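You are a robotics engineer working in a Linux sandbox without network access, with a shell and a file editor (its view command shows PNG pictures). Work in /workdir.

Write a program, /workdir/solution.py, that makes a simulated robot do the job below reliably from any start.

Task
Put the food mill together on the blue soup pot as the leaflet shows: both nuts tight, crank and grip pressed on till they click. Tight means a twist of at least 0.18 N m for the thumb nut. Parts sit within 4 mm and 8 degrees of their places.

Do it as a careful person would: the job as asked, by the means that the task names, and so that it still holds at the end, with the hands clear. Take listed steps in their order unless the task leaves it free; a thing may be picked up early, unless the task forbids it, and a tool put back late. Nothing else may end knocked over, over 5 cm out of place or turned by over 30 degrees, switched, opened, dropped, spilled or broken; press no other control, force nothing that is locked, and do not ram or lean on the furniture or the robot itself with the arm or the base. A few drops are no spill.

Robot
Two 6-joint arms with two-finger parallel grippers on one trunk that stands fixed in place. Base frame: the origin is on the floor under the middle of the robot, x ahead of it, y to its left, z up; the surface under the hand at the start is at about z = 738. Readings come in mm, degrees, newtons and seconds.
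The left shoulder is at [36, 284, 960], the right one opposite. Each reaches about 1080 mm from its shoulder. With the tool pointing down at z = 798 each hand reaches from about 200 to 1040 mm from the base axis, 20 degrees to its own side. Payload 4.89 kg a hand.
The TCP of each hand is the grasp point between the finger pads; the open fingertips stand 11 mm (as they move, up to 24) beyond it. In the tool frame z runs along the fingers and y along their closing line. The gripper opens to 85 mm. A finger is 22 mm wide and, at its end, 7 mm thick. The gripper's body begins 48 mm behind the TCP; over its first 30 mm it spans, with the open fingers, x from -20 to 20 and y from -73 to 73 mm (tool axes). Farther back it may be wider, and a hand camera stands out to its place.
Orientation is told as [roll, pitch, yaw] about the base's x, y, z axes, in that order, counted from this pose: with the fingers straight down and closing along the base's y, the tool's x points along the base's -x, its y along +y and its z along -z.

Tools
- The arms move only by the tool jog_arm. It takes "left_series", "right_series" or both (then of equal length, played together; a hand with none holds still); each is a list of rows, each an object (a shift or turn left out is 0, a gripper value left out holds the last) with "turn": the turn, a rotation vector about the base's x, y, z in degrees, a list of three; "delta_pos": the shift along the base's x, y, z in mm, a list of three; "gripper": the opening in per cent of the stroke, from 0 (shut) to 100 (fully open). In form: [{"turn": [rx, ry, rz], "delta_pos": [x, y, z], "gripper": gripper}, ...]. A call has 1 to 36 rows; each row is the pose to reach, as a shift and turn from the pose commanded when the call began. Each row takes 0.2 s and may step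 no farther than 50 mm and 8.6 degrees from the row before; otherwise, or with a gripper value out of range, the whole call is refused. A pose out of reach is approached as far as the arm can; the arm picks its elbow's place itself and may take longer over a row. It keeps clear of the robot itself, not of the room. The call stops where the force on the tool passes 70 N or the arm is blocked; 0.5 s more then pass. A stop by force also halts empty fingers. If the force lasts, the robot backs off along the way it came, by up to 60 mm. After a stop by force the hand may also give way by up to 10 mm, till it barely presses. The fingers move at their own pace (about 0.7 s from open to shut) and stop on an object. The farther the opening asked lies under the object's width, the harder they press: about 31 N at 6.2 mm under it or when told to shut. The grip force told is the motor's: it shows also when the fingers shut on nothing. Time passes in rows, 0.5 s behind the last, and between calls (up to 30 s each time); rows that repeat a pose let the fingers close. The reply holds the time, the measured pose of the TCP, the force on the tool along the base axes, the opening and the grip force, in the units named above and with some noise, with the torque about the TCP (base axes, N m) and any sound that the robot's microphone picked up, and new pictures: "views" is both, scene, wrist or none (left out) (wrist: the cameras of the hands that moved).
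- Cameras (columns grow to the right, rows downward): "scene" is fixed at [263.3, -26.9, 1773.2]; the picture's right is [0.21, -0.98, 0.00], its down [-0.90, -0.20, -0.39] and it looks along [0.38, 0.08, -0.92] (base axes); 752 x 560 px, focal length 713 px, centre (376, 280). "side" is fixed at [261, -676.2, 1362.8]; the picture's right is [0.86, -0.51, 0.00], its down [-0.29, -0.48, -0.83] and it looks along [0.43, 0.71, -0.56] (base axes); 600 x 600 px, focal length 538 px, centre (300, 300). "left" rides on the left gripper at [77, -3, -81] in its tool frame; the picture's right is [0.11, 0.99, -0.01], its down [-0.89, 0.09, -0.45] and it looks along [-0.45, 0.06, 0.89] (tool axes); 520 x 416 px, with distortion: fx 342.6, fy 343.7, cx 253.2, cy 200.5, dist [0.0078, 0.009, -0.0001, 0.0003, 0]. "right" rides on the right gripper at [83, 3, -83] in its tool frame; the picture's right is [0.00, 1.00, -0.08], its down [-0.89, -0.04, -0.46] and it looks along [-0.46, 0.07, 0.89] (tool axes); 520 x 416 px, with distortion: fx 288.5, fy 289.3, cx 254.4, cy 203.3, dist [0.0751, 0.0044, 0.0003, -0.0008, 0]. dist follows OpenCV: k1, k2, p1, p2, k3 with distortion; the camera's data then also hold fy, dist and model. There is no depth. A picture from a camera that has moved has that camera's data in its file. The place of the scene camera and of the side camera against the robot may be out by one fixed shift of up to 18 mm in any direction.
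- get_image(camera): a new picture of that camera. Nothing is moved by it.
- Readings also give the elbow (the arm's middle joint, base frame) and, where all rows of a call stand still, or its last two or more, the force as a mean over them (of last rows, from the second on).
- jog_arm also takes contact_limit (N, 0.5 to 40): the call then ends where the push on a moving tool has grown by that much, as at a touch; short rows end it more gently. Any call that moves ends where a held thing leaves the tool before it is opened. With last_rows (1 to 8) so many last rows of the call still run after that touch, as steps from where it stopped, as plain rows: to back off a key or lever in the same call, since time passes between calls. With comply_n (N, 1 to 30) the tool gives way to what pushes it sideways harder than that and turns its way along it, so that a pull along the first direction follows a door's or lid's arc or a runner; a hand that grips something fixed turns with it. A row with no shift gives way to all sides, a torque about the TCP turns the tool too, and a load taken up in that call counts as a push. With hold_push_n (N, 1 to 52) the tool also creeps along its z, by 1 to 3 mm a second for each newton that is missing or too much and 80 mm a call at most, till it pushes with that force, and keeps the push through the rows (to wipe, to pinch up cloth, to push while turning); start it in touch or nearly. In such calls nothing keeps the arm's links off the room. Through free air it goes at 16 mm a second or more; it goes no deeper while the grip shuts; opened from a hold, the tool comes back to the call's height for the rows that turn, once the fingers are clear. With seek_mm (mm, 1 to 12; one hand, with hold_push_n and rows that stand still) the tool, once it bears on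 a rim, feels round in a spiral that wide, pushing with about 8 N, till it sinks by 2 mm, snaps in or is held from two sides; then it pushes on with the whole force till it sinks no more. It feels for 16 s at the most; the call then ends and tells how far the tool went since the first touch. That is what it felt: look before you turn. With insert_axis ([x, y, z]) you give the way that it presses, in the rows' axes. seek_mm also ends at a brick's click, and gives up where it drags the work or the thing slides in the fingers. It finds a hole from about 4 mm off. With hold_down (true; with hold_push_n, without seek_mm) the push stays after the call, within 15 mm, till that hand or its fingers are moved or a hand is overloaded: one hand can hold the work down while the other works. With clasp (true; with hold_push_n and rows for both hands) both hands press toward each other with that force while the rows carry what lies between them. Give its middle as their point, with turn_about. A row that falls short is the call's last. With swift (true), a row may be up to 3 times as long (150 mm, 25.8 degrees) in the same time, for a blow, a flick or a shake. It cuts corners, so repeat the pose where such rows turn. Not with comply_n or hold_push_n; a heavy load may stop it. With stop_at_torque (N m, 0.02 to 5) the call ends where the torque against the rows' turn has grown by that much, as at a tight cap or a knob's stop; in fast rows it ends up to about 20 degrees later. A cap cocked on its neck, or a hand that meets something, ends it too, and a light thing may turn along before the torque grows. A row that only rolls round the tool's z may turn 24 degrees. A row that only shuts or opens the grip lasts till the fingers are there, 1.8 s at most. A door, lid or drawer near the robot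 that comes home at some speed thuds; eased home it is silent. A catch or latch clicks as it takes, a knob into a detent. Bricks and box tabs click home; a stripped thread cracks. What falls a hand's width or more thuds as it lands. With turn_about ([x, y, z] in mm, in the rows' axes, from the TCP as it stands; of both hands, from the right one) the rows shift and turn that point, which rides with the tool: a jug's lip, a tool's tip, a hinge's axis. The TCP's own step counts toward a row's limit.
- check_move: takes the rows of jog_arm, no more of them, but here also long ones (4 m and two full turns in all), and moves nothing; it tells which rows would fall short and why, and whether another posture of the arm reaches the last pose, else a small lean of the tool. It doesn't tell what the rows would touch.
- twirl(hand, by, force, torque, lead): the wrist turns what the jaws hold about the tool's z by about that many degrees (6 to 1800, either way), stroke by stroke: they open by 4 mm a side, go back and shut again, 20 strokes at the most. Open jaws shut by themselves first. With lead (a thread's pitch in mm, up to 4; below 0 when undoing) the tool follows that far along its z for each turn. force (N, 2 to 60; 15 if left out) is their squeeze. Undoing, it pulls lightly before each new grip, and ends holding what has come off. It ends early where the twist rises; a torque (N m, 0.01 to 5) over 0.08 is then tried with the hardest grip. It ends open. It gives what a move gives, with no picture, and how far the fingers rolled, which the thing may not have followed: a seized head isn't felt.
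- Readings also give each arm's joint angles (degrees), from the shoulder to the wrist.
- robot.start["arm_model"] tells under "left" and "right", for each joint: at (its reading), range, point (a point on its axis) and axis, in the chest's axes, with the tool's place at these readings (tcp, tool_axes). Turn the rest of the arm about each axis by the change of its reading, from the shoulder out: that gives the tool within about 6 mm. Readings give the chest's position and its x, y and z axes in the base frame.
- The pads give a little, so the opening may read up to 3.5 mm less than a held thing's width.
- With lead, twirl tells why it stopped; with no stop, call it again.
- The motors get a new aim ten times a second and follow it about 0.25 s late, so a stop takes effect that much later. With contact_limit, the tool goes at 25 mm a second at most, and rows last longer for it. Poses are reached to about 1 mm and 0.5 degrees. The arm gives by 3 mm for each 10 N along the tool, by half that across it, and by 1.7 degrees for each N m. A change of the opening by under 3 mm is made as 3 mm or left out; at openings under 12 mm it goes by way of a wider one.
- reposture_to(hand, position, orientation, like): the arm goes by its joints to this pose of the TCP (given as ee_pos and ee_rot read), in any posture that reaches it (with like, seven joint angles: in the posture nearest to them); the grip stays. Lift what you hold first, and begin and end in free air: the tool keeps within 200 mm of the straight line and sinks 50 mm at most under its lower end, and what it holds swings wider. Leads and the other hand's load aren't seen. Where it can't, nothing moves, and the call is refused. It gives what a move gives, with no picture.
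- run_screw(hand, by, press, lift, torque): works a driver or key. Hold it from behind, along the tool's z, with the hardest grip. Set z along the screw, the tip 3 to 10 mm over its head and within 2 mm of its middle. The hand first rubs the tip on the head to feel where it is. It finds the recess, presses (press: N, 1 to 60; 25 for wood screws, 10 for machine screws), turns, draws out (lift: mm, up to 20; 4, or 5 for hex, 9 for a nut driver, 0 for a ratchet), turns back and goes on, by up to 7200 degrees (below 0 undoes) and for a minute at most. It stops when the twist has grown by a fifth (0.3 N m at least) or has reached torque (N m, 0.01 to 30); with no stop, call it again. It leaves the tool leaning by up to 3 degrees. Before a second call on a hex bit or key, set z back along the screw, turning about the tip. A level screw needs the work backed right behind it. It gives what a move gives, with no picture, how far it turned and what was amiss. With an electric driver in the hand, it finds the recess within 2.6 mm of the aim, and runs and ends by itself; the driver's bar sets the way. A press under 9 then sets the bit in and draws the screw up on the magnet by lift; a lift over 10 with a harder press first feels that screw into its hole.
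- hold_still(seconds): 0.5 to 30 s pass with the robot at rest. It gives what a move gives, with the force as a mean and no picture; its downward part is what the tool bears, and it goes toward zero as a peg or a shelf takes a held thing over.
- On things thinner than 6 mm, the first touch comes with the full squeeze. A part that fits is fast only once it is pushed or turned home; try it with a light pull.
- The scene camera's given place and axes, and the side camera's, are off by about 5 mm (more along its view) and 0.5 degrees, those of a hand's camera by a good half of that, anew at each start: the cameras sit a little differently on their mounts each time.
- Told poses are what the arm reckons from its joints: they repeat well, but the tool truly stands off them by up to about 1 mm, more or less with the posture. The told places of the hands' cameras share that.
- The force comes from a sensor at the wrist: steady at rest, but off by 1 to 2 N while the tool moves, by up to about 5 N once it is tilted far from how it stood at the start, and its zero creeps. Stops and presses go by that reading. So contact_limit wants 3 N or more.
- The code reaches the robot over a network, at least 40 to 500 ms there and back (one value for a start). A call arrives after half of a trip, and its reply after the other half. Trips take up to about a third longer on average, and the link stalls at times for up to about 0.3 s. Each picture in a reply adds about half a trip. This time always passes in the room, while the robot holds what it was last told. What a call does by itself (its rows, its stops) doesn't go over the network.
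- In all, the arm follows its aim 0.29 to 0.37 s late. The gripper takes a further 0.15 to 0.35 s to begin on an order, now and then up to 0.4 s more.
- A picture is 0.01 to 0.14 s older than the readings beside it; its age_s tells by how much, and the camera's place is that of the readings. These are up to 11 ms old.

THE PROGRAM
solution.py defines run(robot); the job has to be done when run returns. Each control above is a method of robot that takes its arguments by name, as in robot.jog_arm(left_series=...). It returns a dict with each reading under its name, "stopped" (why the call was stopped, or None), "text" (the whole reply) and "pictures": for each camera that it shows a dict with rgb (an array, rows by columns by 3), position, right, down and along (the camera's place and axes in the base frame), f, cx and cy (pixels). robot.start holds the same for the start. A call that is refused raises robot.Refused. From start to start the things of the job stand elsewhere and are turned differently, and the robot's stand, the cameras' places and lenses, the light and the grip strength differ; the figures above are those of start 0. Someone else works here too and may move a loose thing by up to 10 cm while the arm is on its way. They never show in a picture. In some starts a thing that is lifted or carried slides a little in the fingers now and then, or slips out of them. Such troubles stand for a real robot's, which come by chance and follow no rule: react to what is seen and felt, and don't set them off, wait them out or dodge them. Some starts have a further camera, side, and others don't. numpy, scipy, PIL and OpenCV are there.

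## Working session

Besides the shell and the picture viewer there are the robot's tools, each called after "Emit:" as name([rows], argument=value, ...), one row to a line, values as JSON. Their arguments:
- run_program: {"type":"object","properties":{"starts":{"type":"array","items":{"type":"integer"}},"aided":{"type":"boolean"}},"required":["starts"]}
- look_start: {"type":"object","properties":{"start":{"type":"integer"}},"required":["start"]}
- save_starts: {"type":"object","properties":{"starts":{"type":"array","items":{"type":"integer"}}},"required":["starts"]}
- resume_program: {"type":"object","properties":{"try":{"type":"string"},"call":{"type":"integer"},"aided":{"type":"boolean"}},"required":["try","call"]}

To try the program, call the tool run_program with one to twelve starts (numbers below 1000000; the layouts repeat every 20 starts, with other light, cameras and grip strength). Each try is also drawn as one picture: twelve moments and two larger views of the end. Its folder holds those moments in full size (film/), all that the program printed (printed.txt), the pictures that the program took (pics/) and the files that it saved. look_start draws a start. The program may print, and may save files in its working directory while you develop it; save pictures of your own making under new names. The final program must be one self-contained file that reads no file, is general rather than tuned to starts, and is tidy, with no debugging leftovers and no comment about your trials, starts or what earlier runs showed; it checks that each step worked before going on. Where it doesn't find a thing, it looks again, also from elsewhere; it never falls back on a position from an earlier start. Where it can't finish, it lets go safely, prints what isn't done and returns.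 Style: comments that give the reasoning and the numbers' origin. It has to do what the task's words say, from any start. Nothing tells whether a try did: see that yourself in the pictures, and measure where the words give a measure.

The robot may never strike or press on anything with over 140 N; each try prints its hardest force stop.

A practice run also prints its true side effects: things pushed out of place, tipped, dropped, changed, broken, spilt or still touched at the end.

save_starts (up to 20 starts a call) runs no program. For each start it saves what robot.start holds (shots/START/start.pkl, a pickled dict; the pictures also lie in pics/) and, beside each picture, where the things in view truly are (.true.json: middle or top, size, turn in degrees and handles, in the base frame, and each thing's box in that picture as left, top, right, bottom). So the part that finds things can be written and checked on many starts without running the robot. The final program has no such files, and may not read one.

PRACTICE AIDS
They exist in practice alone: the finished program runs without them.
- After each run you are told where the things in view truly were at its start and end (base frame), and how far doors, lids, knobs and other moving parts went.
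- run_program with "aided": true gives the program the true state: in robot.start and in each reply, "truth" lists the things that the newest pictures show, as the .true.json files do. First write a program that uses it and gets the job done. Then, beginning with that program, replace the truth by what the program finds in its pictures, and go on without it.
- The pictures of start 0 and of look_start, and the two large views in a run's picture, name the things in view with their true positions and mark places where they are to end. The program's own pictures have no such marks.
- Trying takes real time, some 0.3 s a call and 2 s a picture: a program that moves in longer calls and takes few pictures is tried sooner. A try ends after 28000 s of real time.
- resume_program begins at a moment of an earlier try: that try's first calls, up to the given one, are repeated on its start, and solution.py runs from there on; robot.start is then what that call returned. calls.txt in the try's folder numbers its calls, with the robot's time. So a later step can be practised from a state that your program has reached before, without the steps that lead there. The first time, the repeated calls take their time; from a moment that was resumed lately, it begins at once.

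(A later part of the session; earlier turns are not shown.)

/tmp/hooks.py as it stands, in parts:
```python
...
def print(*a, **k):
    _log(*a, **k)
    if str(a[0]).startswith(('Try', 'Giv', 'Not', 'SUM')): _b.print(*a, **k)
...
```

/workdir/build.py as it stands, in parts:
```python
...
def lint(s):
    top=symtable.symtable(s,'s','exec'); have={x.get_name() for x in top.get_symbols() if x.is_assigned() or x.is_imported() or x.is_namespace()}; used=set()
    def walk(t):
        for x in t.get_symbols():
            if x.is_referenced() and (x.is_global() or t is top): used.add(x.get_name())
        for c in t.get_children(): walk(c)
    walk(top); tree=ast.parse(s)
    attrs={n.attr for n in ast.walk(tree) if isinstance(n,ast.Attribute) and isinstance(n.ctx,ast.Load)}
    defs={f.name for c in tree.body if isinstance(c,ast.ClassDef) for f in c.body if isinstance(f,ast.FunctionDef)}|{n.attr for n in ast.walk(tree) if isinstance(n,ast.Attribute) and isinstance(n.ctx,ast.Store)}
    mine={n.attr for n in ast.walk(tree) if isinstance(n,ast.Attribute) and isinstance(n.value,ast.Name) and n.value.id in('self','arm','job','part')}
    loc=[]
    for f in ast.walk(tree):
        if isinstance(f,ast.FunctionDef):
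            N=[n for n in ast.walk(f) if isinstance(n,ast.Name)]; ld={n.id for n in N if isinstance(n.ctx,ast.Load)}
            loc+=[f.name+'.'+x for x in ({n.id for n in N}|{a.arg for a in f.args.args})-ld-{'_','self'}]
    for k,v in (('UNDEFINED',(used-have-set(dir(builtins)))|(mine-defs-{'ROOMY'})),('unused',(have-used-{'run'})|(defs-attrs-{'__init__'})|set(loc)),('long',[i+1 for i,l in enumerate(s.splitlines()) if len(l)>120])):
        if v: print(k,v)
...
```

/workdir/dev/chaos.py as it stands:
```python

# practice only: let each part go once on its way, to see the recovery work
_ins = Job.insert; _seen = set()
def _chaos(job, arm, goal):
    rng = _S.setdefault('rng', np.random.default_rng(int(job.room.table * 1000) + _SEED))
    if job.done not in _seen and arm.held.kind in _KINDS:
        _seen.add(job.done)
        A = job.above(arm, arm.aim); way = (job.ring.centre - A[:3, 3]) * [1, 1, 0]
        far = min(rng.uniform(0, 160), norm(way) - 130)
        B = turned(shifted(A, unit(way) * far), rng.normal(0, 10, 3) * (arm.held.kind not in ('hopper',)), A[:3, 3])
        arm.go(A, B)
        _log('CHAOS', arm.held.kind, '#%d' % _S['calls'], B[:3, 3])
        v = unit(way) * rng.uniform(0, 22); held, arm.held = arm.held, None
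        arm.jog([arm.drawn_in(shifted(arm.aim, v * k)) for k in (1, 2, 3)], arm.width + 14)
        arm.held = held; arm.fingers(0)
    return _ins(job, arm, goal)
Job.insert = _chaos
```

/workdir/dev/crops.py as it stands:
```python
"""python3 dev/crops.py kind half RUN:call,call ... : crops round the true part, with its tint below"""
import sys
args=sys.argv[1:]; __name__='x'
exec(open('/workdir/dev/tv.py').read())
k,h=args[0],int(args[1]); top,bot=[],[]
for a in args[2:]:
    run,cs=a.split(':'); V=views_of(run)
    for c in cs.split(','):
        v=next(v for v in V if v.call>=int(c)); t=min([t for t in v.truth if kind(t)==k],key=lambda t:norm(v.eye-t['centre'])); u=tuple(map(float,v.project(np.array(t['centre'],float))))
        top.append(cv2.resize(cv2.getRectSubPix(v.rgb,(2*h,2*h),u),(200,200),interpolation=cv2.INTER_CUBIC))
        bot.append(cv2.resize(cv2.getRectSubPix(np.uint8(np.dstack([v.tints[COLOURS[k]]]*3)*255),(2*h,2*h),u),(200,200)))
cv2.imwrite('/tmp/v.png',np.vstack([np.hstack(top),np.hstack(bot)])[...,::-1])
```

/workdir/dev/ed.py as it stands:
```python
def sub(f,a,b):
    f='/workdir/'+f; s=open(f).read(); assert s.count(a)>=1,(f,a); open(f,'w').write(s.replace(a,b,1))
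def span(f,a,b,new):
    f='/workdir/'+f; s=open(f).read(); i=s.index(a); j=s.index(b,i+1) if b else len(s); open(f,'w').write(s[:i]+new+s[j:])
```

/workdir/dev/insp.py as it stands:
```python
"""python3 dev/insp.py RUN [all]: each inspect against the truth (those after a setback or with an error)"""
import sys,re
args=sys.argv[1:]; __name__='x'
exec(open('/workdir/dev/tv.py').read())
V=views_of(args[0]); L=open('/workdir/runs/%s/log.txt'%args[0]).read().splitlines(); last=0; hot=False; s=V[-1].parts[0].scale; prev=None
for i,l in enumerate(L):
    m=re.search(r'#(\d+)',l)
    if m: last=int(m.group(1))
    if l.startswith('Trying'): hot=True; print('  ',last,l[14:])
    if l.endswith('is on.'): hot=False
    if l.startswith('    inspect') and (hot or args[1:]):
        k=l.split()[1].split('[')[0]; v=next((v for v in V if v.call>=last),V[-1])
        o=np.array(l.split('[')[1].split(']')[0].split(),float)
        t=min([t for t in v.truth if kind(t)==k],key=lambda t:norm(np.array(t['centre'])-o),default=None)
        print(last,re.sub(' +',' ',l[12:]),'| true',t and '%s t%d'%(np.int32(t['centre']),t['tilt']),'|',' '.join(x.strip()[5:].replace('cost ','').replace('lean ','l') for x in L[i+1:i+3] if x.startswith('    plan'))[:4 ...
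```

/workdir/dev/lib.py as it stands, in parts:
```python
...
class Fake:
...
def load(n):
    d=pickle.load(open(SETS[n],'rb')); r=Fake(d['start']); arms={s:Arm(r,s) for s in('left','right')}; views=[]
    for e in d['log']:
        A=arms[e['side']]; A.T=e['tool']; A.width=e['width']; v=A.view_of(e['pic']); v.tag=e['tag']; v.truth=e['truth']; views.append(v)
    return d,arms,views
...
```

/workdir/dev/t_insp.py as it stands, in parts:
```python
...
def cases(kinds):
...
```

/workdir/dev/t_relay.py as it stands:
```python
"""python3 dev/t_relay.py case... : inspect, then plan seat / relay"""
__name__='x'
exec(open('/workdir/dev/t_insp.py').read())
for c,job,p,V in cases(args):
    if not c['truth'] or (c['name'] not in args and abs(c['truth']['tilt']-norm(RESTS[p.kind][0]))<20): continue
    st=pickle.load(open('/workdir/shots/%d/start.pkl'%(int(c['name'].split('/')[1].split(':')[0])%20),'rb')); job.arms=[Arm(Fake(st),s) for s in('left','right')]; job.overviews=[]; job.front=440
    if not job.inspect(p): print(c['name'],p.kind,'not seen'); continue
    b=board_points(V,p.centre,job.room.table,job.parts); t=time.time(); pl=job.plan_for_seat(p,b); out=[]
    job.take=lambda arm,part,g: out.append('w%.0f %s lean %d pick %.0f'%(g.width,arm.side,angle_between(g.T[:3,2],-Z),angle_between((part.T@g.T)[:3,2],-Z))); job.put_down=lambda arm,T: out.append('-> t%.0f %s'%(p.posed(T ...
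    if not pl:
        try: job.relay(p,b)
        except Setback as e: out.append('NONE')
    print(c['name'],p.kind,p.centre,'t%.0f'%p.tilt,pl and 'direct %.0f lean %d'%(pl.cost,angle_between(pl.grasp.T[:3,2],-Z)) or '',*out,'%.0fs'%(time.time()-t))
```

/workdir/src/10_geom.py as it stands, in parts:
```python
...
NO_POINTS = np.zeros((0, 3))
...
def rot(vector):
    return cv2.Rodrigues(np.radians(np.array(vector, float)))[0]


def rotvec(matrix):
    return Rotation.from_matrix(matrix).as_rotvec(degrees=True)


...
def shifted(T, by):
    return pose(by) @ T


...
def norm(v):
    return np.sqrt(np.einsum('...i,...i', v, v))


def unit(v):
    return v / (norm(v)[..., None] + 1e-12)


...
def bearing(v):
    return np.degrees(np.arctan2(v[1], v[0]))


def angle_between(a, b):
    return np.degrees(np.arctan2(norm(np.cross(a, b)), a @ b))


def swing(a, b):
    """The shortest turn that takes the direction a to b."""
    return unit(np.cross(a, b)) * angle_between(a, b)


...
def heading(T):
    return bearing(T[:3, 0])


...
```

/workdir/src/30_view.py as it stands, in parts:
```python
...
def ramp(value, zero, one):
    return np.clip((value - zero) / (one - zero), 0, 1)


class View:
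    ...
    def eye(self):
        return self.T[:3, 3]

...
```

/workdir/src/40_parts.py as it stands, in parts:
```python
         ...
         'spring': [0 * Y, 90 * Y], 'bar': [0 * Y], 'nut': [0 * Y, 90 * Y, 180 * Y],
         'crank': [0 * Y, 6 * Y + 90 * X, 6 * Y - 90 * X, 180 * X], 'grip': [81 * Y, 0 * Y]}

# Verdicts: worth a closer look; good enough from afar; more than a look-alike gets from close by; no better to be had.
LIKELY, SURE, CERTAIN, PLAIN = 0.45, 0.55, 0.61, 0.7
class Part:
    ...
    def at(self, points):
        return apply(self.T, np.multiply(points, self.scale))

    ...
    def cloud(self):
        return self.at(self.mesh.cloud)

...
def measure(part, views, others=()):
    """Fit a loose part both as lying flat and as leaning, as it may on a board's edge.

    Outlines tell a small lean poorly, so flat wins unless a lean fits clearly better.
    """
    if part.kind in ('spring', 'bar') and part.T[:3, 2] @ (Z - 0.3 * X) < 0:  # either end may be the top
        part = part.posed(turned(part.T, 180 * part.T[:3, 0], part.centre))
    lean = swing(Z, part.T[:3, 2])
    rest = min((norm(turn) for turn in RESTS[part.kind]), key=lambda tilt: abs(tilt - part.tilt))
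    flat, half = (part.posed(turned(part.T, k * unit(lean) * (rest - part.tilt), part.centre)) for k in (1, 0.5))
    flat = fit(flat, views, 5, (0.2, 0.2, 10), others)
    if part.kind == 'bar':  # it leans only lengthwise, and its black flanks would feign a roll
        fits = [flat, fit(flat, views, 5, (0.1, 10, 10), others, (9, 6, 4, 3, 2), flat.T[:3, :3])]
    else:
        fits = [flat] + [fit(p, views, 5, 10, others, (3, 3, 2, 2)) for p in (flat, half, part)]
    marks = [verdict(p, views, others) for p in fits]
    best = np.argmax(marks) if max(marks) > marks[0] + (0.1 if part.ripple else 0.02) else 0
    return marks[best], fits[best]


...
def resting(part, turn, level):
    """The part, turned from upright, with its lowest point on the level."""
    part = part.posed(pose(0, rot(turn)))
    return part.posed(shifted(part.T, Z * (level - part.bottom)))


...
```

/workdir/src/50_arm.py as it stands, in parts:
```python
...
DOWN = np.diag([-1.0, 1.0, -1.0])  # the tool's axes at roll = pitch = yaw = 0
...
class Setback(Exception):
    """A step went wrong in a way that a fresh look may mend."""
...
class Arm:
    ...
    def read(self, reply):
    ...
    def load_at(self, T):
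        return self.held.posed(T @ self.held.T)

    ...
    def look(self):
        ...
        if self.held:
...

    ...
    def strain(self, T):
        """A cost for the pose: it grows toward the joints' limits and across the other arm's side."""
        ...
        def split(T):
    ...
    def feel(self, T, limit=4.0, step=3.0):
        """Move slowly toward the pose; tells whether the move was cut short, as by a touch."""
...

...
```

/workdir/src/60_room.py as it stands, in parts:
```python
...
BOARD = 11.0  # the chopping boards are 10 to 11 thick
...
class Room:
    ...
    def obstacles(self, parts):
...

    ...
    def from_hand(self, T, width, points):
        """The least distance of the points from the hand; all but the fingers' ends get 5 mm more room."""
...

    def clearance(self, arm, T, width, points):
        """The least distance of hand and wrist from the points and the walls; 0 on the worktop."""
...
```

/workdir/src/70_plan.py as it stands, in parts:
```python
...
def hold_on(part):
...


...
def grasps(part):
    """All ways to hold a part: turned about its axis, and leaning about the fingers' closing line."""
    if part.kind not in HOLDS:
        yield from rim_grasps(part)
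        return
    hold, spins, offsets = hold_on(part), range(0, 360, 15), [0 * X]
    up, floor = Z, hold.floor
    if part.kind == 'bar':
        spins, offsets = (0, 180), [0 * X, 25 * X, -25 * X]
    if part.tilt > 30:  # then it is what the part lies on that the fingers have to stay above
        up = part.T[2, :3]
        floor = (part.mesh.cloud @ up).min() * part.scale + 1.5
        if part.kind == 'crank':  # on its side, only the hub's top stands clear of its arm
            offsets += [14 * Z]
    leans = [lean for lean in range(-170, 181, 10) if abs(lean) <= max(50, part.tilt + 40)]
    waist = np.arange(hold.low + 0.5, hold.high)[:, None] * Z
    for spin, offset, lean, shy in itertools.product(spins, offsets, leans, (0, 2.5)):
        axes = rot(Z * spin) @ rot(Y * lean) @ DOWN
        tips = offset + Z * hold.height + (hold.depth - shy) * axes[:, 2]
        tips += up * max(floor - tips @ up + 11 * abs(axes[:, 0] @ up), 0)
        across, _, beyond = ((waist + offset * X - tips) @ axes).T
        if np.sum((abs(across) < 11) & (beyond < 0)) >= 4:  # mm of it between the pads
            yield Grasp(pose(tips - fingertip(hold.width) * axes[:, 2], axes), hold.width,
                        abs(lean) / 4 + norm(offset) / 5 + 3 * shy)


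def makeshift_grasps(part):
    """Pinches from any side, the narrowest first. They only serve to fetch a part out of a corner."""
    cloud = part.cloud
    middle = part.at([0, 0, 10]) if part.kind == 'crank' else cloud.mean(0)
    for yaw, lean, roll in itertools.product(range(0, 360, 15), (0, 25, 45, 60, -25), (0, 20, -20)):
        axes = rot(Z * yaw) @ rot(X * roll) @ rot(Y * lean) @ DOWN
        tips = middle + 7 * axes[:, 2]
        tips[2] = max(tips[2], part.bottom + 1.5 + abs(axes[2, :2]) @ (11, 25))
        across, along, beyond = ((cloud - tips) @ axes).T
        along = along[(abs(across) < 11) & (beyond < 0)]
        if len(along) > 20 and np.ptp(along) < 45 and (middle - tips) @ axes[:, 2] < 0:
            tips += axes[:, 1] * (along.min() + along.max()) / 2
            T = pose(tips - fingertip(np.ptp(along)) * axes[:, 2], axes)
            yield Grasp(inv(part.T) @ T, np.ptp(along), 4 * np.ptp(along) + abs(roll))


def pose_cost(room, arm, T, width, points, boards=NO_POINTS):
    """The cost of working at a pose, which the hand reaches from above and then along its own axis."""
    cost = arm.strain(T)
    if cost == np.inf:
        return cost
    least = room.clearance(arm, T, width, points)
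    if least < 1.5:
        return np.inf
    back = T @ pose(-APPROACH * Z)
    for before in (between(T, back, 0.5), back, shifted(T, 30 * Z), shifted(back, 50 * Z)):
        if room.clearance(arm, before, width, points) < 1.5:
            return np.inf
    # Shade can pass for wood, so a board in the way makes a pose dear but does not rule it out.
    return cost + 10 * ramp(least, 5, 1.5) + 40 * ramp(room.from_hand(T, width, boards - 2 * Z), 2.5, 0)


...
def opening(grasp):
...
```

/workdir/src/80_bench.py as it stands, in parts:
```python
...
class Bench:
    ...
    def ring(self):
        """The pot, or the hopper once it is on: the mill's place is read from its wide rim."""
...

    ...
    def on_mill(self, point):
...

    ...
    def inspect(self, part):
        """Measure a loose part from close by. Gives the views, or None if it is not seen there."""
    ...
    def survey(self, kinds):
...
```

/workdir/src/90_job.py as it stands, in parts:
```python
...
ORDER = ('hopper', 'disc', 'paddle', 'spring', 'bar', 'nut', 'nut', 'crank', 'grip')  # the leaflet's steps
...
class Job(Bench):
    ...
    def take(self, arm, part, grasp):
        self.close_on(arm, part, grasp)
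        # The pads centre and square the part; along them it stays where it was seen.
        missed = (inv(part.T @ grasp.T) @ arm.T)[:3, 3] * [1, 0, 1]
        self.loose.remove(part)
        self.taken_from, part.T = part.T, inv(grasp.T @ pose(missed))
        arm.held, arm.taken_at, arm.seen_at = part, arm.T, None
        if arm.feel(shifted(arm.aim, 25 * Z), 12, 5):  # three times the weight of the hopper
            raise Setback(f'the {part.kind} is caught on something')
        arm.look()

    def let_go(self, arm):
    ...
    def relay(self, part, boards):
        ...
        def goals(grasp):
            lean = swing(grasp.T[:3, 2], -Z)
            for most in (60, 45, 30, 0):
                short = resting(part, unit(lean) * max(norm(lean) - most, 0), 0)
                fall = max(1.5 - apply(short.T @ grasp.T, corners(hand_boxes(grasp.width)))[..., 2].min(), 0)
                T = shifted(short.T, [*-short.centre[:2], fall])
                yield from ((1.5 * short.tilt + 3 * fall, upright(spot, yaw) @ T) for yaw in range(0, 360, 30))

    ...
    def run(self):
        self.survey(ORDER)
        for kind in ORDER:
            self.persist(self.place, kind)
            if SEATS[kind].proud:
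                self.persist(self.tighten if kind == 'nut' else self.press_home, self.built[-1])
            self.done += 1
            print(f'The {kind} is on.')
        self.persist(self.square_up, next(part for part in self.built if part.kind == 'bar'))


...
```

```bash
cd /workdir && sed -i "s/(used-have-set(dir(builtins)))/(used-have-{'self'}-set(dir(builtins)))/" build.py; cat > /tmp/t.py <<'EOF'
__name__='x'
exec(open('/workdir/dev/t_insp.py').read())
import collections
for c,job,p,V in cases(['017/15:326','017/13:586','017/14:666']):
    st=pickle.load(open('/workdir/shots/%d/start.pkl'%(int(c['name'].split('/')[1].split(':')[0])%20),'rb')); job.arms=[Arm(Fake(st),s) for s in('left','right')]
    job.inspect(p); print(c['name'],p.centre,p.T[:3,:3].T*10,p.bottom,job.room.table,job.room.walls[0], job.ring.T[:3,3],heading(job.ring.T))
    for ways in (grasps,makeshift_grasps):
        R=[]
        for g in ways(p):
            T=p.T@g.T
            if T[2,2]>-.4: continue
            for a in job.arms:
                if a.strain(T)<np.inf: R.append((min(job.room.clearance(a,T,opening(g),job.room.obstacles(job.parts)),9),-g.cost,'%.0f'%angle_between(T[:3,2],-Z),{q.kind:round(float(job.room.from_hand(T,opening(g),q.cloud)),1) for q in job.parts if job.room.from_hand(T,opening(g),q.cloud)<3},'%.0f'%job.room.clearance(a,T,opening(g),NO_POINTS)))
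        print(len(R),*sorted(R,key=lambda r:r[:2])[-3:],sep='\n   ')
EOF
python3 /tmp/t.py | sed 's/np.float64//g'; python3 dev/tv.py 017_start14 660 672
```

```text
017/13:586 [ 717. -173.  754.] [[  9.  -4.  -1.]
 [ -1.   0. -10.]
 [  4.   9.  -0.]] 744.1779920168583 744.1779920168583 (array([664., 546., 744.]), array([-0., -1., -0.])) [649. -81. 789.] 144.93024368876993
802
   (0.0, (-7.5), '60', {'pot': -5.0, 'hopper': -5.0, 'disc': -5.0, 'paddle': -5.0, 'spring': -5.0, 'bar': -5.0, 'nut': -5.0, 'crank': 0.0}, '0')
   (0.0, (-7.5), '61', {'pot': -5.0, 'hopper': -5.0, 'disc': -5.0, 'paddle': -5.0, 'bar': 1.2, 'crank': 0.0}, '0')
   (0.0, (-7.5), '60', {'pot': -5.0, 'hopper': -5.0, 'disc': -5.0, 'paddle': -5.0, 'spring': -5.0, 'bar': -1.1, 'crank': 0.0}, '0')
240
   ((0.8995863377568742), (-112.9058054868297), '45', {'pot': 0.9, 'crank': 1.9}, '25')
   ((1.1617341867199424), (-116.83980689251634), '48', {'pot': 1.2}, '15')
   ((2.3347325001347325), (-141.54036281773116), '45', {'crank': 2.3}, '25')
017/14:666 [762. -14. 754.] [[-3. -9.  1.]
 [-4.  3.  9.]
 [-8.  2. -5.]] 738.2488831094788 738.1079171730863 (array([598., 694., 738.]), array([ 0., -1., -0.])) [736. 103. 781.] 93.85624313797004
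638
   (0.0, (-15.0), '62', {'pot': -5.0, 'hopper': -5.0, 'disc': -5.0, 'paddle': -5.0, 'bar': -2.2, 'nut': -2.5, 'crank': -5.0}, '0')
   (0.0, (-15.0), '59', {'pot': -5.0, 'hopper': -5.0, 'disc': -5.0, 'paddle': -5.0, 'spring': 1.2, 'bar': -5.0, 'nut': -5.0, 'crank': 0.0}, '0')
   (0.0, (-15.0), '59', {'pot': -5.0, 'hopper': -5.0, 'disc': -5.0, 'paddle': -5.0, 'spring': -4.9, 'bar': -5.0, 'nut': -5.0, 'crank': 0.0}, '0')
283
   ((0.09551478419427895), (-107.31030726952233), '48', {'pot': 1.3, 'nut': 0.1, 'crank': 0.9}, '15')
   ((0.9564863651194173), (-131.05338269835843), '32', {'pot': 1.0}, '25')
   ((0.9564863651194173), (-131.05338269835843), '32', {'pot': 1.0}, '25')
017/15:326 [362. 413. 750.] [[-9. -0. -4.]
 [-4. -0.  9.]
 [-0. 10. -0.]] 741.059348061997 741.059348061997 (array([655., 584., 741.]), array([-0., -1., -0.])) [631. 241. 785.] 14.51742179991247
134
   (0.0, (-7.5), '60', {}, '0')
   (0.0, (-7.5), '60', {}, '0')
   (0.0, (-7.5), '63', {}, '0')
59
   ((6.000000000000011), (-119.22891670779345), '45', {}, '24')
   ((6.000000000000057), (-119.62968895844142), '25', {}, '20')
   ((6.000000000000114), (-119.6296889584414), '25', {}, '20')
```

View /tmp/v.png

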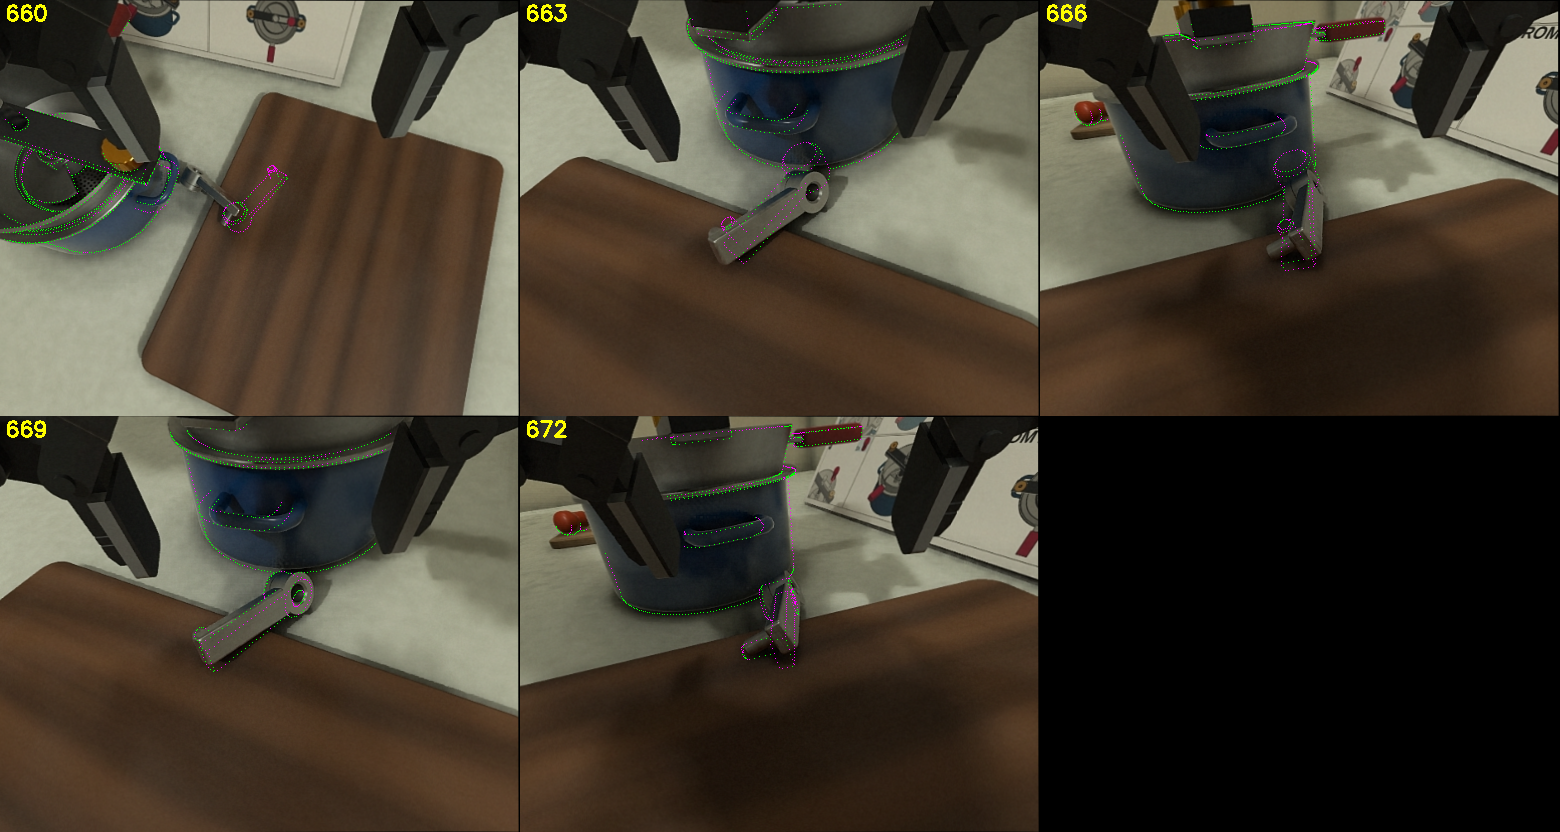

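```bash
cd /workdir && cat > /tmp/e.py <<'EOF'
exec(open('/workdir/dev/ed.py').read())
f='src/70_plan.py'
span(f,"    hold, spins, offsets =","    leans = [","""    hold = hold_on(part)
    up, floor, offsets = Z, hold.floor, [0 * X]
    if part.tilt > 30:  # then it is what the part lies on that the fingers have to stay above
        up, floor = part.T[2, :3], part.bottom - part.T[2, 3] + 1.5
        if part.kind == 'crank':  # on its side, only the hub's top stands clear of its arm
            offsets += [14 * Z]
    spins = np.arange(0, 360, 15) + bearing(up)
    if part.kind == 'bar':
        spins, offsets = (0, 180), [0 * X, 25 * X, -25 * X]
""")
sub(f,"floor - tips @ up + 11 * abs(axes[:, 0] @ up), 0)","floor - tips @ up + abs(up @ axes) @ (11, hold.width / 2 + 15, 0), 0)")
sub(f,"""    middle = part.at([0, 0, 10]) if part.kind == 'crank' else cloud.mean(0)
    for yaw, lean, roll in itertools.product(range""","""    middles = part.at([(0, 0, 10), (28, 0, 5), (39, 0, 5)]) if part.kind == 'crank' else [cloud.mean(0)]
    for middle, yaw, lean, roll in itertools.product(middles, range""")
sub(f,"abs(axes[2, :2]) @ (11, 25))","abs(axes[2]) @ (11, 25, 0))")
sub(f,"len(along) > 20 and np.ptp(along) < 45 and (middle - tips) @ axes[:, 2] < 0","len(along) > 8 and 4 < np.ptp(along) < 45 and (middle - tips) @ axes[:, 2] < 0")
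f='src/90_job.py'
sub(f,"""        if arm.feel(shifted(arm.aim, 25 * Z), 12, 5):  # three times the weight of the hopper
            raise Setback(f'the {part.kind} is caught on something')
        arm.look()
""","""        for T in self.way_out(arm):
            if arm.feel(T, 12, 5):  # three times the weight of the hopper
                raise Setback(f'the {part.kind} is caught on something')
        arm.look()

    def way_out(self, arm):
        \"\"\"The first moves with a load: up, or if it lay under the mill's ears or handles, out from under them.\"\"\"
        load, mill = arm.load_at(arm.T), np.concatenate([part.cloud for part in self.built])
        outward = unit((load.centre - self.ring.T[:3, 3]) * [1, 1, 0])
        overhang = cKDTree(mill[mill[:, 2] > load.top, :2])
        way = next(d for d in itertools.count(0, 10) if overhang.query((load.cloud + d * outward)[:, :2])[0].min() > 6)
        if way and not self.on_mill(load.centre):
            return [shifted(arm.aim, (BOARD + 3) * Z + d * outward) for d in (0, way + 20)]
        return [shifted(arm.aim, 25 * Z)]
""")
EOF
python3 /tmp/e.py; python3 build.py
python3 dev/t_relay.py 017/13:410 017/16:1244 017/15:326 017/13:237 015/7:223  > /tmp/a.txt & python3 dev/t_relay.py 017/13:586 017/13:592 017/14:666 017/14:672; wait; cat /tmp/a.txt; grep -n "^PLACE.*crank" runs/017_start1[34]/log.txt | head -12;  grep -n "^PLACE.*grip" runs/017_start16/log.txt | head -3; grep -n "^PLACE.*nut" runs/017_start13/log.txt
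```

```text
long [1566, 1774]
1951 lines
017/13:586 crank [ 717. -173.  754.] t90  w12 right lean 83 pick 45 -> t38 [439.  42.] 5s
017/13:592 crank [ 717. -173.  755.] t90  w12 right lean 83 pick 45 -> t39 [439.  42.] 5s
017/14:666 crank [762. -14. 754.] t119  w9 right lean 98 pick 32 -> t53 [539.   8.] 6s
017/14:672 crank [761. -14. 753.] t119  w9 right lean 98 pick 32 -> t54 [540.   8.] 7s
015/7:223 spring [664. 270. 762.] t90  w18 left lean 50 pick 42 -> t0 [500.   0.] 3s
017/13:237 spring [692. 189. 765.] t90 direct 48 lean 50 2s
017/13:410 nut [479.  40. 752.] t180  w26 left lean 119 pick 60 -> t90 [474.  44.] 7s
017/15:326 spring [362. 413. 750.] t90  w17 left lean 110 pick 25 -> t50 [529.  -4.] 1s
017/16:1244 grip [604.  15. 754.] t150  w32 left lean 153 pick 48 -> t154 [479.   8.] 6s
runs/017_start13/log.txt:444:PLACE #554 t=1589 cpu=88 crank
runs/017_start13/log.txt:463:PLACE #578 t=0 cpu=90 crank
runs/017_start13/log.txt:536:PLACE #626 t=0 cpu=137 crank
runs/017_start13/log.txt:582:PLACE #636 t=0 cpu=153 crank
runs/017_start13/log.txt:628:PLACE #646 t=0 cpu=166 crank
runs/017_start13/log.txt:674:PLACE #656 t=0 cpu=179 crank
runs/017_start14/log.txt:466:PLACE #631 t=1827 cpu=115 crank
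runs/017_start14/log.txt:485:PLACE #657 t=0 cpu=117 crank
runs/017_start14/log.txt:537:PLACE #675 t=0 cpu=133 crank
runs/017_start14/log.txt:583:PLACE #687 t=0 cpu=144 crank
runs/017_start14/log.txt:629:PLACE #699 t=0 cpu=155 crank
runs/017_start14/log.txt:675:PLACE #711 t=0 cpu=166 crank
912:PLACE #1211 t=3378 cpu=366 grip
932:PLACE #1236 t=0 cpu=370 grip
1003:PLACE #1296 t=0 cpu=395 grip
288:PLACE #355 t=0 cpu=76 nut
308:PLACE #379 t=0 cpu=78 nut
375:PLACE #466 t=1248 cpu=83 nut
396:PLACE #490 t=0 cpu=85 nut
```

```bash
cd /workdir && cat > /tmp/e.py <<'EOF'
exec(open('/workdir/dev/ed.py').read())
f='src/90_job.py'
sub(f,"            lean = swing(grasp.T[:3, 2], -Z)\n","""            flip = DOWN if part.kind in EITHER_WAY_UP and grasp.T[2, 2] > 0 else np.eye(3)
            lean = swing(flip @ grasp.T[:3, 2], -Z)
""")
sub(f,"resting(part, unit(lean) * max(norm(lean) - most, 0), 0)","resting(part, rotvec(rot(unit(lean) * max(norm(lean) - most, 0)) @ flip), 0)")
sub('src/40_parts.py',"in ('spring', 'bar') and part.T[:3, 2] @ (Z - 0.3 * X) < 0:  # either end may be the top","in EITHER_WAY_UP and part.T[:3, 2] @ (Z - 0.3 * X) < 0:  # the upper or nearer end counts as the top")
sub('src/40_parts.py',"'grip': [81 * Y, 0 * Y]}\n","'grip': [81 * Y, 0 * Y]}\nEITHER_WAY_UP = ('spring', 'bar')\n")
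sub(f,"""        self.survey(ORDER)
        for kind in ORDER:""","""        self.survey(ORDER)
        self.assemble()

    def assemble(self):
        for kind in ORDER[self.done:]:""")
EOF
python3 /tmp/e.py; cat > /tmp/go.py <<'EOF'
def go(job):
    try: job.assemble()
    except Setback as e: print('Giving up',e)
EOF
python3 dev/resume.py 017_start13 379 /tmp/go.py ov
```

```text
(no output)
```

Emit:
resume_program(try="017_start13", call=379, aided=true)

```text
start 13: the program ran to its end; ended at 1890 s after 304 calls; force stops 0; side effects: mill bridge was dropped, not set down; mill sieve was dropped, not set down; mill paddle was dropped, not set down; picture: runs/018_start13/film.png
truly, at the start (base frame, mm): blue soup pot middle [643.0, -82.0, 781.0], turned 147.0 degrees; mill hopper middle [808.0, 274.0, 792.0], turned -2.0 degrees; sieve disc middle [819.0, -258.0, 764.0], turned -150.0 degrees; mill paddle middle [885.0, -445.0, 791.0], turned -165.0 degrees; mill spring middle [656.0, 310.0, 767.0], turned 61.0 degrees; bridge bar middle [709.0, -346.0, 758.0], turned 68.0 degrees; thumb nut middle [582.0, -346.0, 761.0], turned -136.0 degrees; thumb nut middle [672.0, -325.0, 761.0], turned -76.0 degrees; mill crank middle [581.0, -255.0, 763.0], turned -131.0 degrees; red crank grip middle [621.0, 211.0, 766.0], turned 106.0 degrees; cherry board middle [722.0, -332.0, 749.0], turned -102.0 degrees; beech board middle [760.0, 237.0, 749.0], turned -92.0 degrees
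truly, at the end (base frame, mm): blue soup pot middle [644.0, -83.0, 781.0], turned 147.0 degrees; mill hopper middle [661.0, -57.0, 828.0], turned 147.0 degrees; sieve disc middle [644.0, -84.0, 803.0], turned -160.0 degrees; mill paddle middle [645.0, -84.0, 838.0], turned 154.0 degrees; mill spring middle [643.0, -84.0, 834.0], turned 179.0 degrees; bridge bar middle [644.0, -83.0, 854.0], turned -33.0 degrees; thumb nut middle [720.0, -133.0, 866.0], turned 85.0 degrees; thumb nut middle [567.0, -34.0, 866.0], turned -94.0 degrees; mill crank middle [622.0, -69.0, 881.0], turned 146.0 degrees; red crank grip middle [598.0, -53.0, 897.0], turned 140.0 degrees; cherry board middle [722.0, -332.0, 749.0], turned -102.0 degrees; beech board middle [760.0, 237.0, 749.0], turned -92.0 degrees
SUM done 9 calls 304 pics 59 cpu 39
```

```bash
cd /workdir && python3 dev/insp.py 018_start13 all; python3 dev/resume.py 017_start14 657 /tmp/go.py ov
```

```text
7 nut[ 425.9 -303.8 759. ] y-18.0 t180.0 0.72 | true None | None
30 nut[470.3 40.5 757.1] y129.3 t90.0 0.87 | true [476  45 757] t90 | None
52 nut[479.9 40.2 744.2] y29.5 t0.0 0.84 | true [479  40 751] t0 | right 3 l0
124 nut[ 672. -325.6 754.2] y-20.0 t0.0 0.90 | true [ 672 -325  761] t0 | right 2 l0
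187 crank[ 602.1 -236.3 755.8] y-131.5 t17.4 0.79 | true [ 581 -255  763] t17 | right 3 l0
241 grip[603.5 220.5 760.4] y-91.0 t77.0 0.74 | true [621 211 766] t75 | left 30 l30
```

Emit:
resume_program(try="017_start14", call=657, aided=true)

```text
start 14: the program ran to its end; ended at 2311 s after 117 calls; force stops 0; side effects: none; picture: runs/019_start14/film.png
truly, at the start (base frame, mm): blue soup pot middle [734.0, 105.0, 774.0], turned -80.0 degrees; mill hopper middle [723.0, 402.0, 785.0], turned -160.0 degrees; sieve disc middle [609.0, -240.0, 758.0], turned -111.0 degrees; mill paddle middle [854.0, -286.0, 785.0], turned -55.0 degrees; mill spring middle [584.0, 463.0, 761.0], turned -35.0 degrees; bridge bar middle [719.0, -150.0, 753.0], turned 140.0 degrees; thumb nut middle [613.0, -93.0, 755.0], turned 4.0 degrees; thumb nut middle [765.0, -314.0, 745.0], turned -152.0 degrees; mill crank middle [781.0, -91.0, 760.0], turned -29.0 degrees; red crank grip middle [582.0, 324.0, 761.0], turned 58.0 degrees; beech board middle [715.0, 389.0, 743.0], turned -95.0 degrees; cherry board middle [752.0, -140.0, 743.0], turned -90.0 degrees
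truly, at the end (base frame, mm): blue soup pot middle [734.0, 103.0, 774.0], turned -79.0 degrees; mill hopper middle [767.0, 105.0, 819.0], turned 94.0 degrees; sieve disc middle [737.0, 103.0, 795.0], turned -111.0 degrees; mill paddle middle [737.0, 103.0, 828.0], turned -86.0 degrees; mill spring middle [737.0, 103.0, 825.0], turned -57.0 degrees; bridge bar middle [736.0, 103.0, 844.0], turned 93.0 degrees; thumb nut middle [730.0, 190.0, 856.0], turned 100.0 degrees; thumb nut middle [742.0, 15.0, 856.0], turned 7.0 degrees; mill crank middle [765.0, -11.0, 753.0], turned -109.0 degrees; red crank grip middle [582.0, 324.0, 761.0], turned 59.0 degrees; cherry board middle [756.0, -136.0, 743.0], turned -90.0 degrees; food mill leaflet middle [1008.0, 120.0, 866.0], turned -85.0 degrees
Trying again: the fingers met something on their way to the crank.
Trying again: the fingers met something on their way to the crank.
Trying again: the fingers met something on their way to the crank.
Trying again: the fingers met something on their way to the crank.
Trying again: the fingers met something on their way to the crank.
Giving up the fingers met something on their way to the crank
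SUM done 7 calls 117 pics 29 cpu 102
```

```bash
cd /workdir && python3 dev/insp.py 019_start14 all | head -20
```

```text
8 crank[780.5 7. 755.9] y-110.5 t119.0 0.74 | true [761 -14 753] t119 | None
   13 the fingers met something on their way to the crank.
28 crank[781.4 7.6 755.8] y-110.2 t117.9 0.75 | true [762 -13 753] t119 | None
   34 the fingers met something on their way to the crank.
48 crank[781.9 7.8 755.8] y-109.6 t118.3 0.75 | true [763 -13 753] t119 | None
   54 the fingers met something on their way to the crank.
68 crank[782.8 8.8 755.8] y-108.2 t118.3 0.78 | true [765 -13 753] t119 | None
   73 the fingers met something on their way to the crank.
88 crank[783.7 9.5 755.8] y-108.4 t117.8 0.75 | true [765 -12 753] t119 | None
   93 the fingers met something on their way to the crank.
108 crank[783.5 9.2 755.8] y-108.5 t118.3 0.76 | true [765 -12 753] t119 | None
```

```bash
cd /workdir && grep -E "plan [lr]|stopped in|TAKE" runs/019_start14/log.txt | sed 's/(right hand): the force on the tool changed by as mu//' | cut -c1-150; python3 dev/tv.py 019_start14 9 12
```

```text
    plan right cost 201 lean 99
TAKE #9 t=0 cpu=21 right crank[780.5   7.  755.9] y-110.5 t119.0
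      #13 jog_arm {'contact_limit': 5} -> stopped in row 15   pos [757.2, -23.1, 778.4] F [-0.7, -0.8, 0.3] w 22.4 {'stopped in row 15 (right hand)': 
    plan left cost 200 lean 98
TAKE #29 t=0 cpu=39 left crank[781.4   7.6 755.8] y-110.2 t117.9
      #34 jog_arm {'contact_limit': 5} -> stopped in row 15 (left hand): the force on the tool changed by as muc  pos [758.5, -23.5, 778.1] F [0.2, 0.
    plan left cost 215 lean 87
TAKE #49 t=0 cpu=55 left crank[781.9   7.8 755.8] y-109.6 t118.3
      #54 jog_arm {'contact_limit': 5} -> stopped in row 15 (left hand): the force on the tool changed by as muc  pos [750.6, -38.1, 777.3] F [0.5, 2.
    plan right cost 208 lean 95
TAKE #69 t=0 cpu=70 right crank[782.8   8.8 755.8] y-108.2 t118.3
      #73 jog_arm {'contact_limit': 5} -> stopped in row 15   pos [759.0, -30.0, 776.8] F [-1.1, -1.8, -1.0] w 22.1 {'stopped in row 15 (right hand)':
    plan right cost 262 lean 110
TAKE #89 t=0 cpu=88 right crank[783.7   9.5 755.8] y-108.4 t117.8
      #93 jog_arm {'contact_limit': 5} -> stopped in row 14   pos [764.9, -43.4, 777.7] F [-0.7, -1.9, -0.4] w 30.9 {'stopped in row 14 (right hand)':
    plan right cost 269 lean 125
TAKE #109 t=0 cpu=102 right crank[783.5   9.2 755.8] y-108.5 t118.3
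      #113 jog_arm {'contact_limit': 5} -> stopped in row 15   pos [769.5, -36.6, 779.3] F [-0.4, -1.4, -0.1] w 30.9 {'stopped in row 15 (right hand)'
```

View /tmp/v.png

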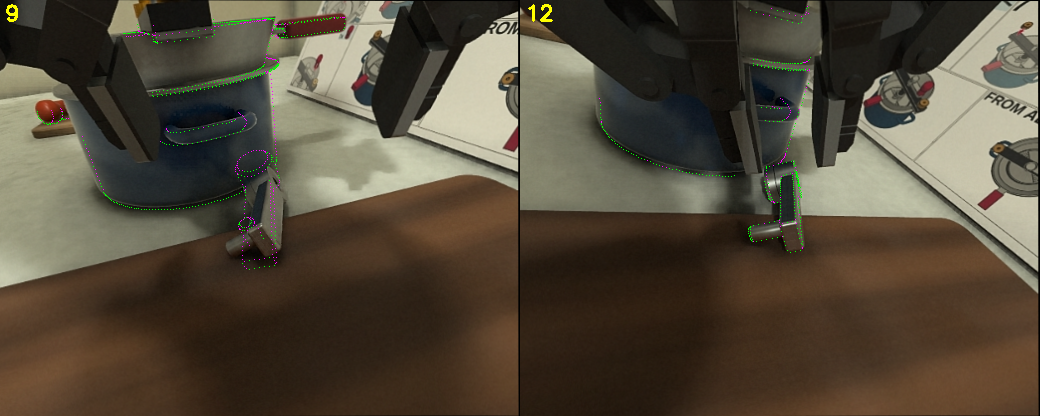

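```bash
cd /workdir && cat > /tmp/e.py <<'EOF'
exec(open('/workdir/dev/ed.py').read())
f='src/70_plan.py'
sub(f,"""    for middle, yaw, lean, roll in itertools.product(middles, range(0, 360, 15), (0, 25, 45, 60, -25), (0, 20, -20)):
""","""    for middle, yaw, lean, roll, floor in itertools.product(middles, range(0, 360, 15), (0, 25, 45, 60, -25),
                                                            (0, 20, -20), (1.5, 1.5 + BOARD)):
""")
sub(f,"part.bottom + 1.5 + abs(axes[2]) @ (11, 25, 0))","part.bottom + floor + abs(axes[2]) @ (11, 22, 0))")
sub(f,"(middle - tips) @ axes[:, 2] < 0:","(middle - tips) @ axes[:, 2] < 2:")
sub(f,"4 * np.ptp(along) + abs(roll))","4 * np.ptp(along) + abs(roll) + 2 * floor)")
sub(f,"""    return cost + 10 * ramp(least, 5, 1.5) + 40 * ramp(room.from_hand(T, width, boards - 2 * Z), 2.5, 0)
""","""    in_board = sum(depth * ramp(room.from_hand(T, width, boards - depth * Z), 2.5, 0) for depth in (2, 5))
    return cost + 10 * ramp(least, 5, 1.5) + 20 * in_board
""")
EOF
python3 /tmp/e.py; python3 dev/t_relay.py 017/13:586 017/14:666; python3 dev/resume.py 017_start14 657 /tmp/go.py ov
```

```text
017/13:586 crank [ 717. -173.  754.] t90  w8 right lean 94 pick 60 -> t50 [445.  38.] 5s
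017/14:666 crank [762. -14. 754.] t119  w10 left lean 88 pick 48 -> t43 [504.  -9.] 8s
```

Emit:
resume_program(try="017_start14", call=657, aided=true)

```text
start 14: the program ran to its end; ended at 2257 s after 160 calls; force stops 0; side effects: none; picture: runs/020_start14/film.png
truly, at the start (base frame, mm): blue soup pot middle [734.0, 105.0, 774.0], turned -80.0 degrees; mill hopper middle [723.0, 402.0, 785.0], turned -160.0 degrees; sieve disc middle [609.0, -240.0, 758.0], turned -111.0 degrees; mill paddle middle [854.0, -286.0, 785.0], turned -55.0 degrees; mill spring middle [584.0, 463.0, 761.0], turned -35.0 degrees; bridge bar middle [719.0, -150.0, 753.0], turned 140.0 degrees; thumb nut middle [613.0, -93.0, 755.0], turned 4.0 degrees; thumb nut middle [765.0, -314.0, 745.0], turned -152.0 degrees; mill crank middle [781.0, -91.0, 760.0], turned -29.0 degrees; red crank grip middle [582.0, 324.0, 761.0], turned 58.0 degrees; beech board middle [715.0, 389.0, 743.0], turned -95.0 degrees; cherry board middle [752.0, -140.0, 743.0], turned -90.0 degrees
truly, at the end (base frame, mm): blue soup pot middle [735.0, 103.0, 774.0], turned -78.0 degrees; mill hopper middle [765.0, 108.0, 819.0], turned 101.0 degrees; sieve disc middle [736.0, 103.0, 794.0], turned -103.0 degrees; mill paddle middle [736.0, 102.0, 828.0], turned -77.0 degrees; mill spring middle [735.0, 102.0, 825.0], turned -49.0 degrees; bridge bar middle [735.0, 102.0, 844.0], turned 101.0 degrees; thumb nut middle [718.0, 189.0, 856.0], turned 108.0 degrees; thumb nut middle [752.0, 16.0, 856.0], turned 14.0 degrees; mill crank middle [731.0, 127.0, 870.0], turned 100.0 degrees; red crank grip middle [726.0, 155.0, 886.0], turned 35.0 degrees; beech board middle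 [715.0, 390.0, 743.0], turned -95.0 degrees; food mill leaflet middle [1008.0, 120.0, 866.0], turned -85.0 degrees; cherry board middle [752.0, -140.0, 743.0], turned -90.0 degrees
SUM done 9 calls 160 pics 35 cpu 36
```

```bash
cd /workdir && python3 dev/insp.py 020_start14 all | head -20;  grep -E "plan [lr]|TAKE|PUT" runs/020_start14/log.txt | head -20
```

```text
8 crank[780.5 7. 755.9] y-110.5 t118.9 0.74 | true [761 -14 753] t119 | None
32 crank[484.4 15.7 738.1] y69.8 t0.0 0.70 | true [493  40 750] t0 | left 3 l0
83 grip[593.1 340.2 757. ] y-40.4 t80.1 0.71 | true [582 324 761] t83 | left 24 l40
    plan left cost 175 lean 88
TAKE #9 t=0 cpu=22 left crank[780.5   7.  755.9] y-110.5 t118.9
PUT_DOWN #18 t=0 cpu=23 left
    plan left cost 3 lean 0
TAKE #33 t=0 cpu=25 left crank[484.4  15.7 738.1] y69.8 t0.0
    plan left cost 24 lean 40
TAKE #84 t=0 cpu=30 left grip[593.1 340.2 757. ] y-40.4 t80.1
```

```bash
cd /workdir
python3 build.py dev/debug.py
```

```text
long [1569, 1778]
2029 lines
```

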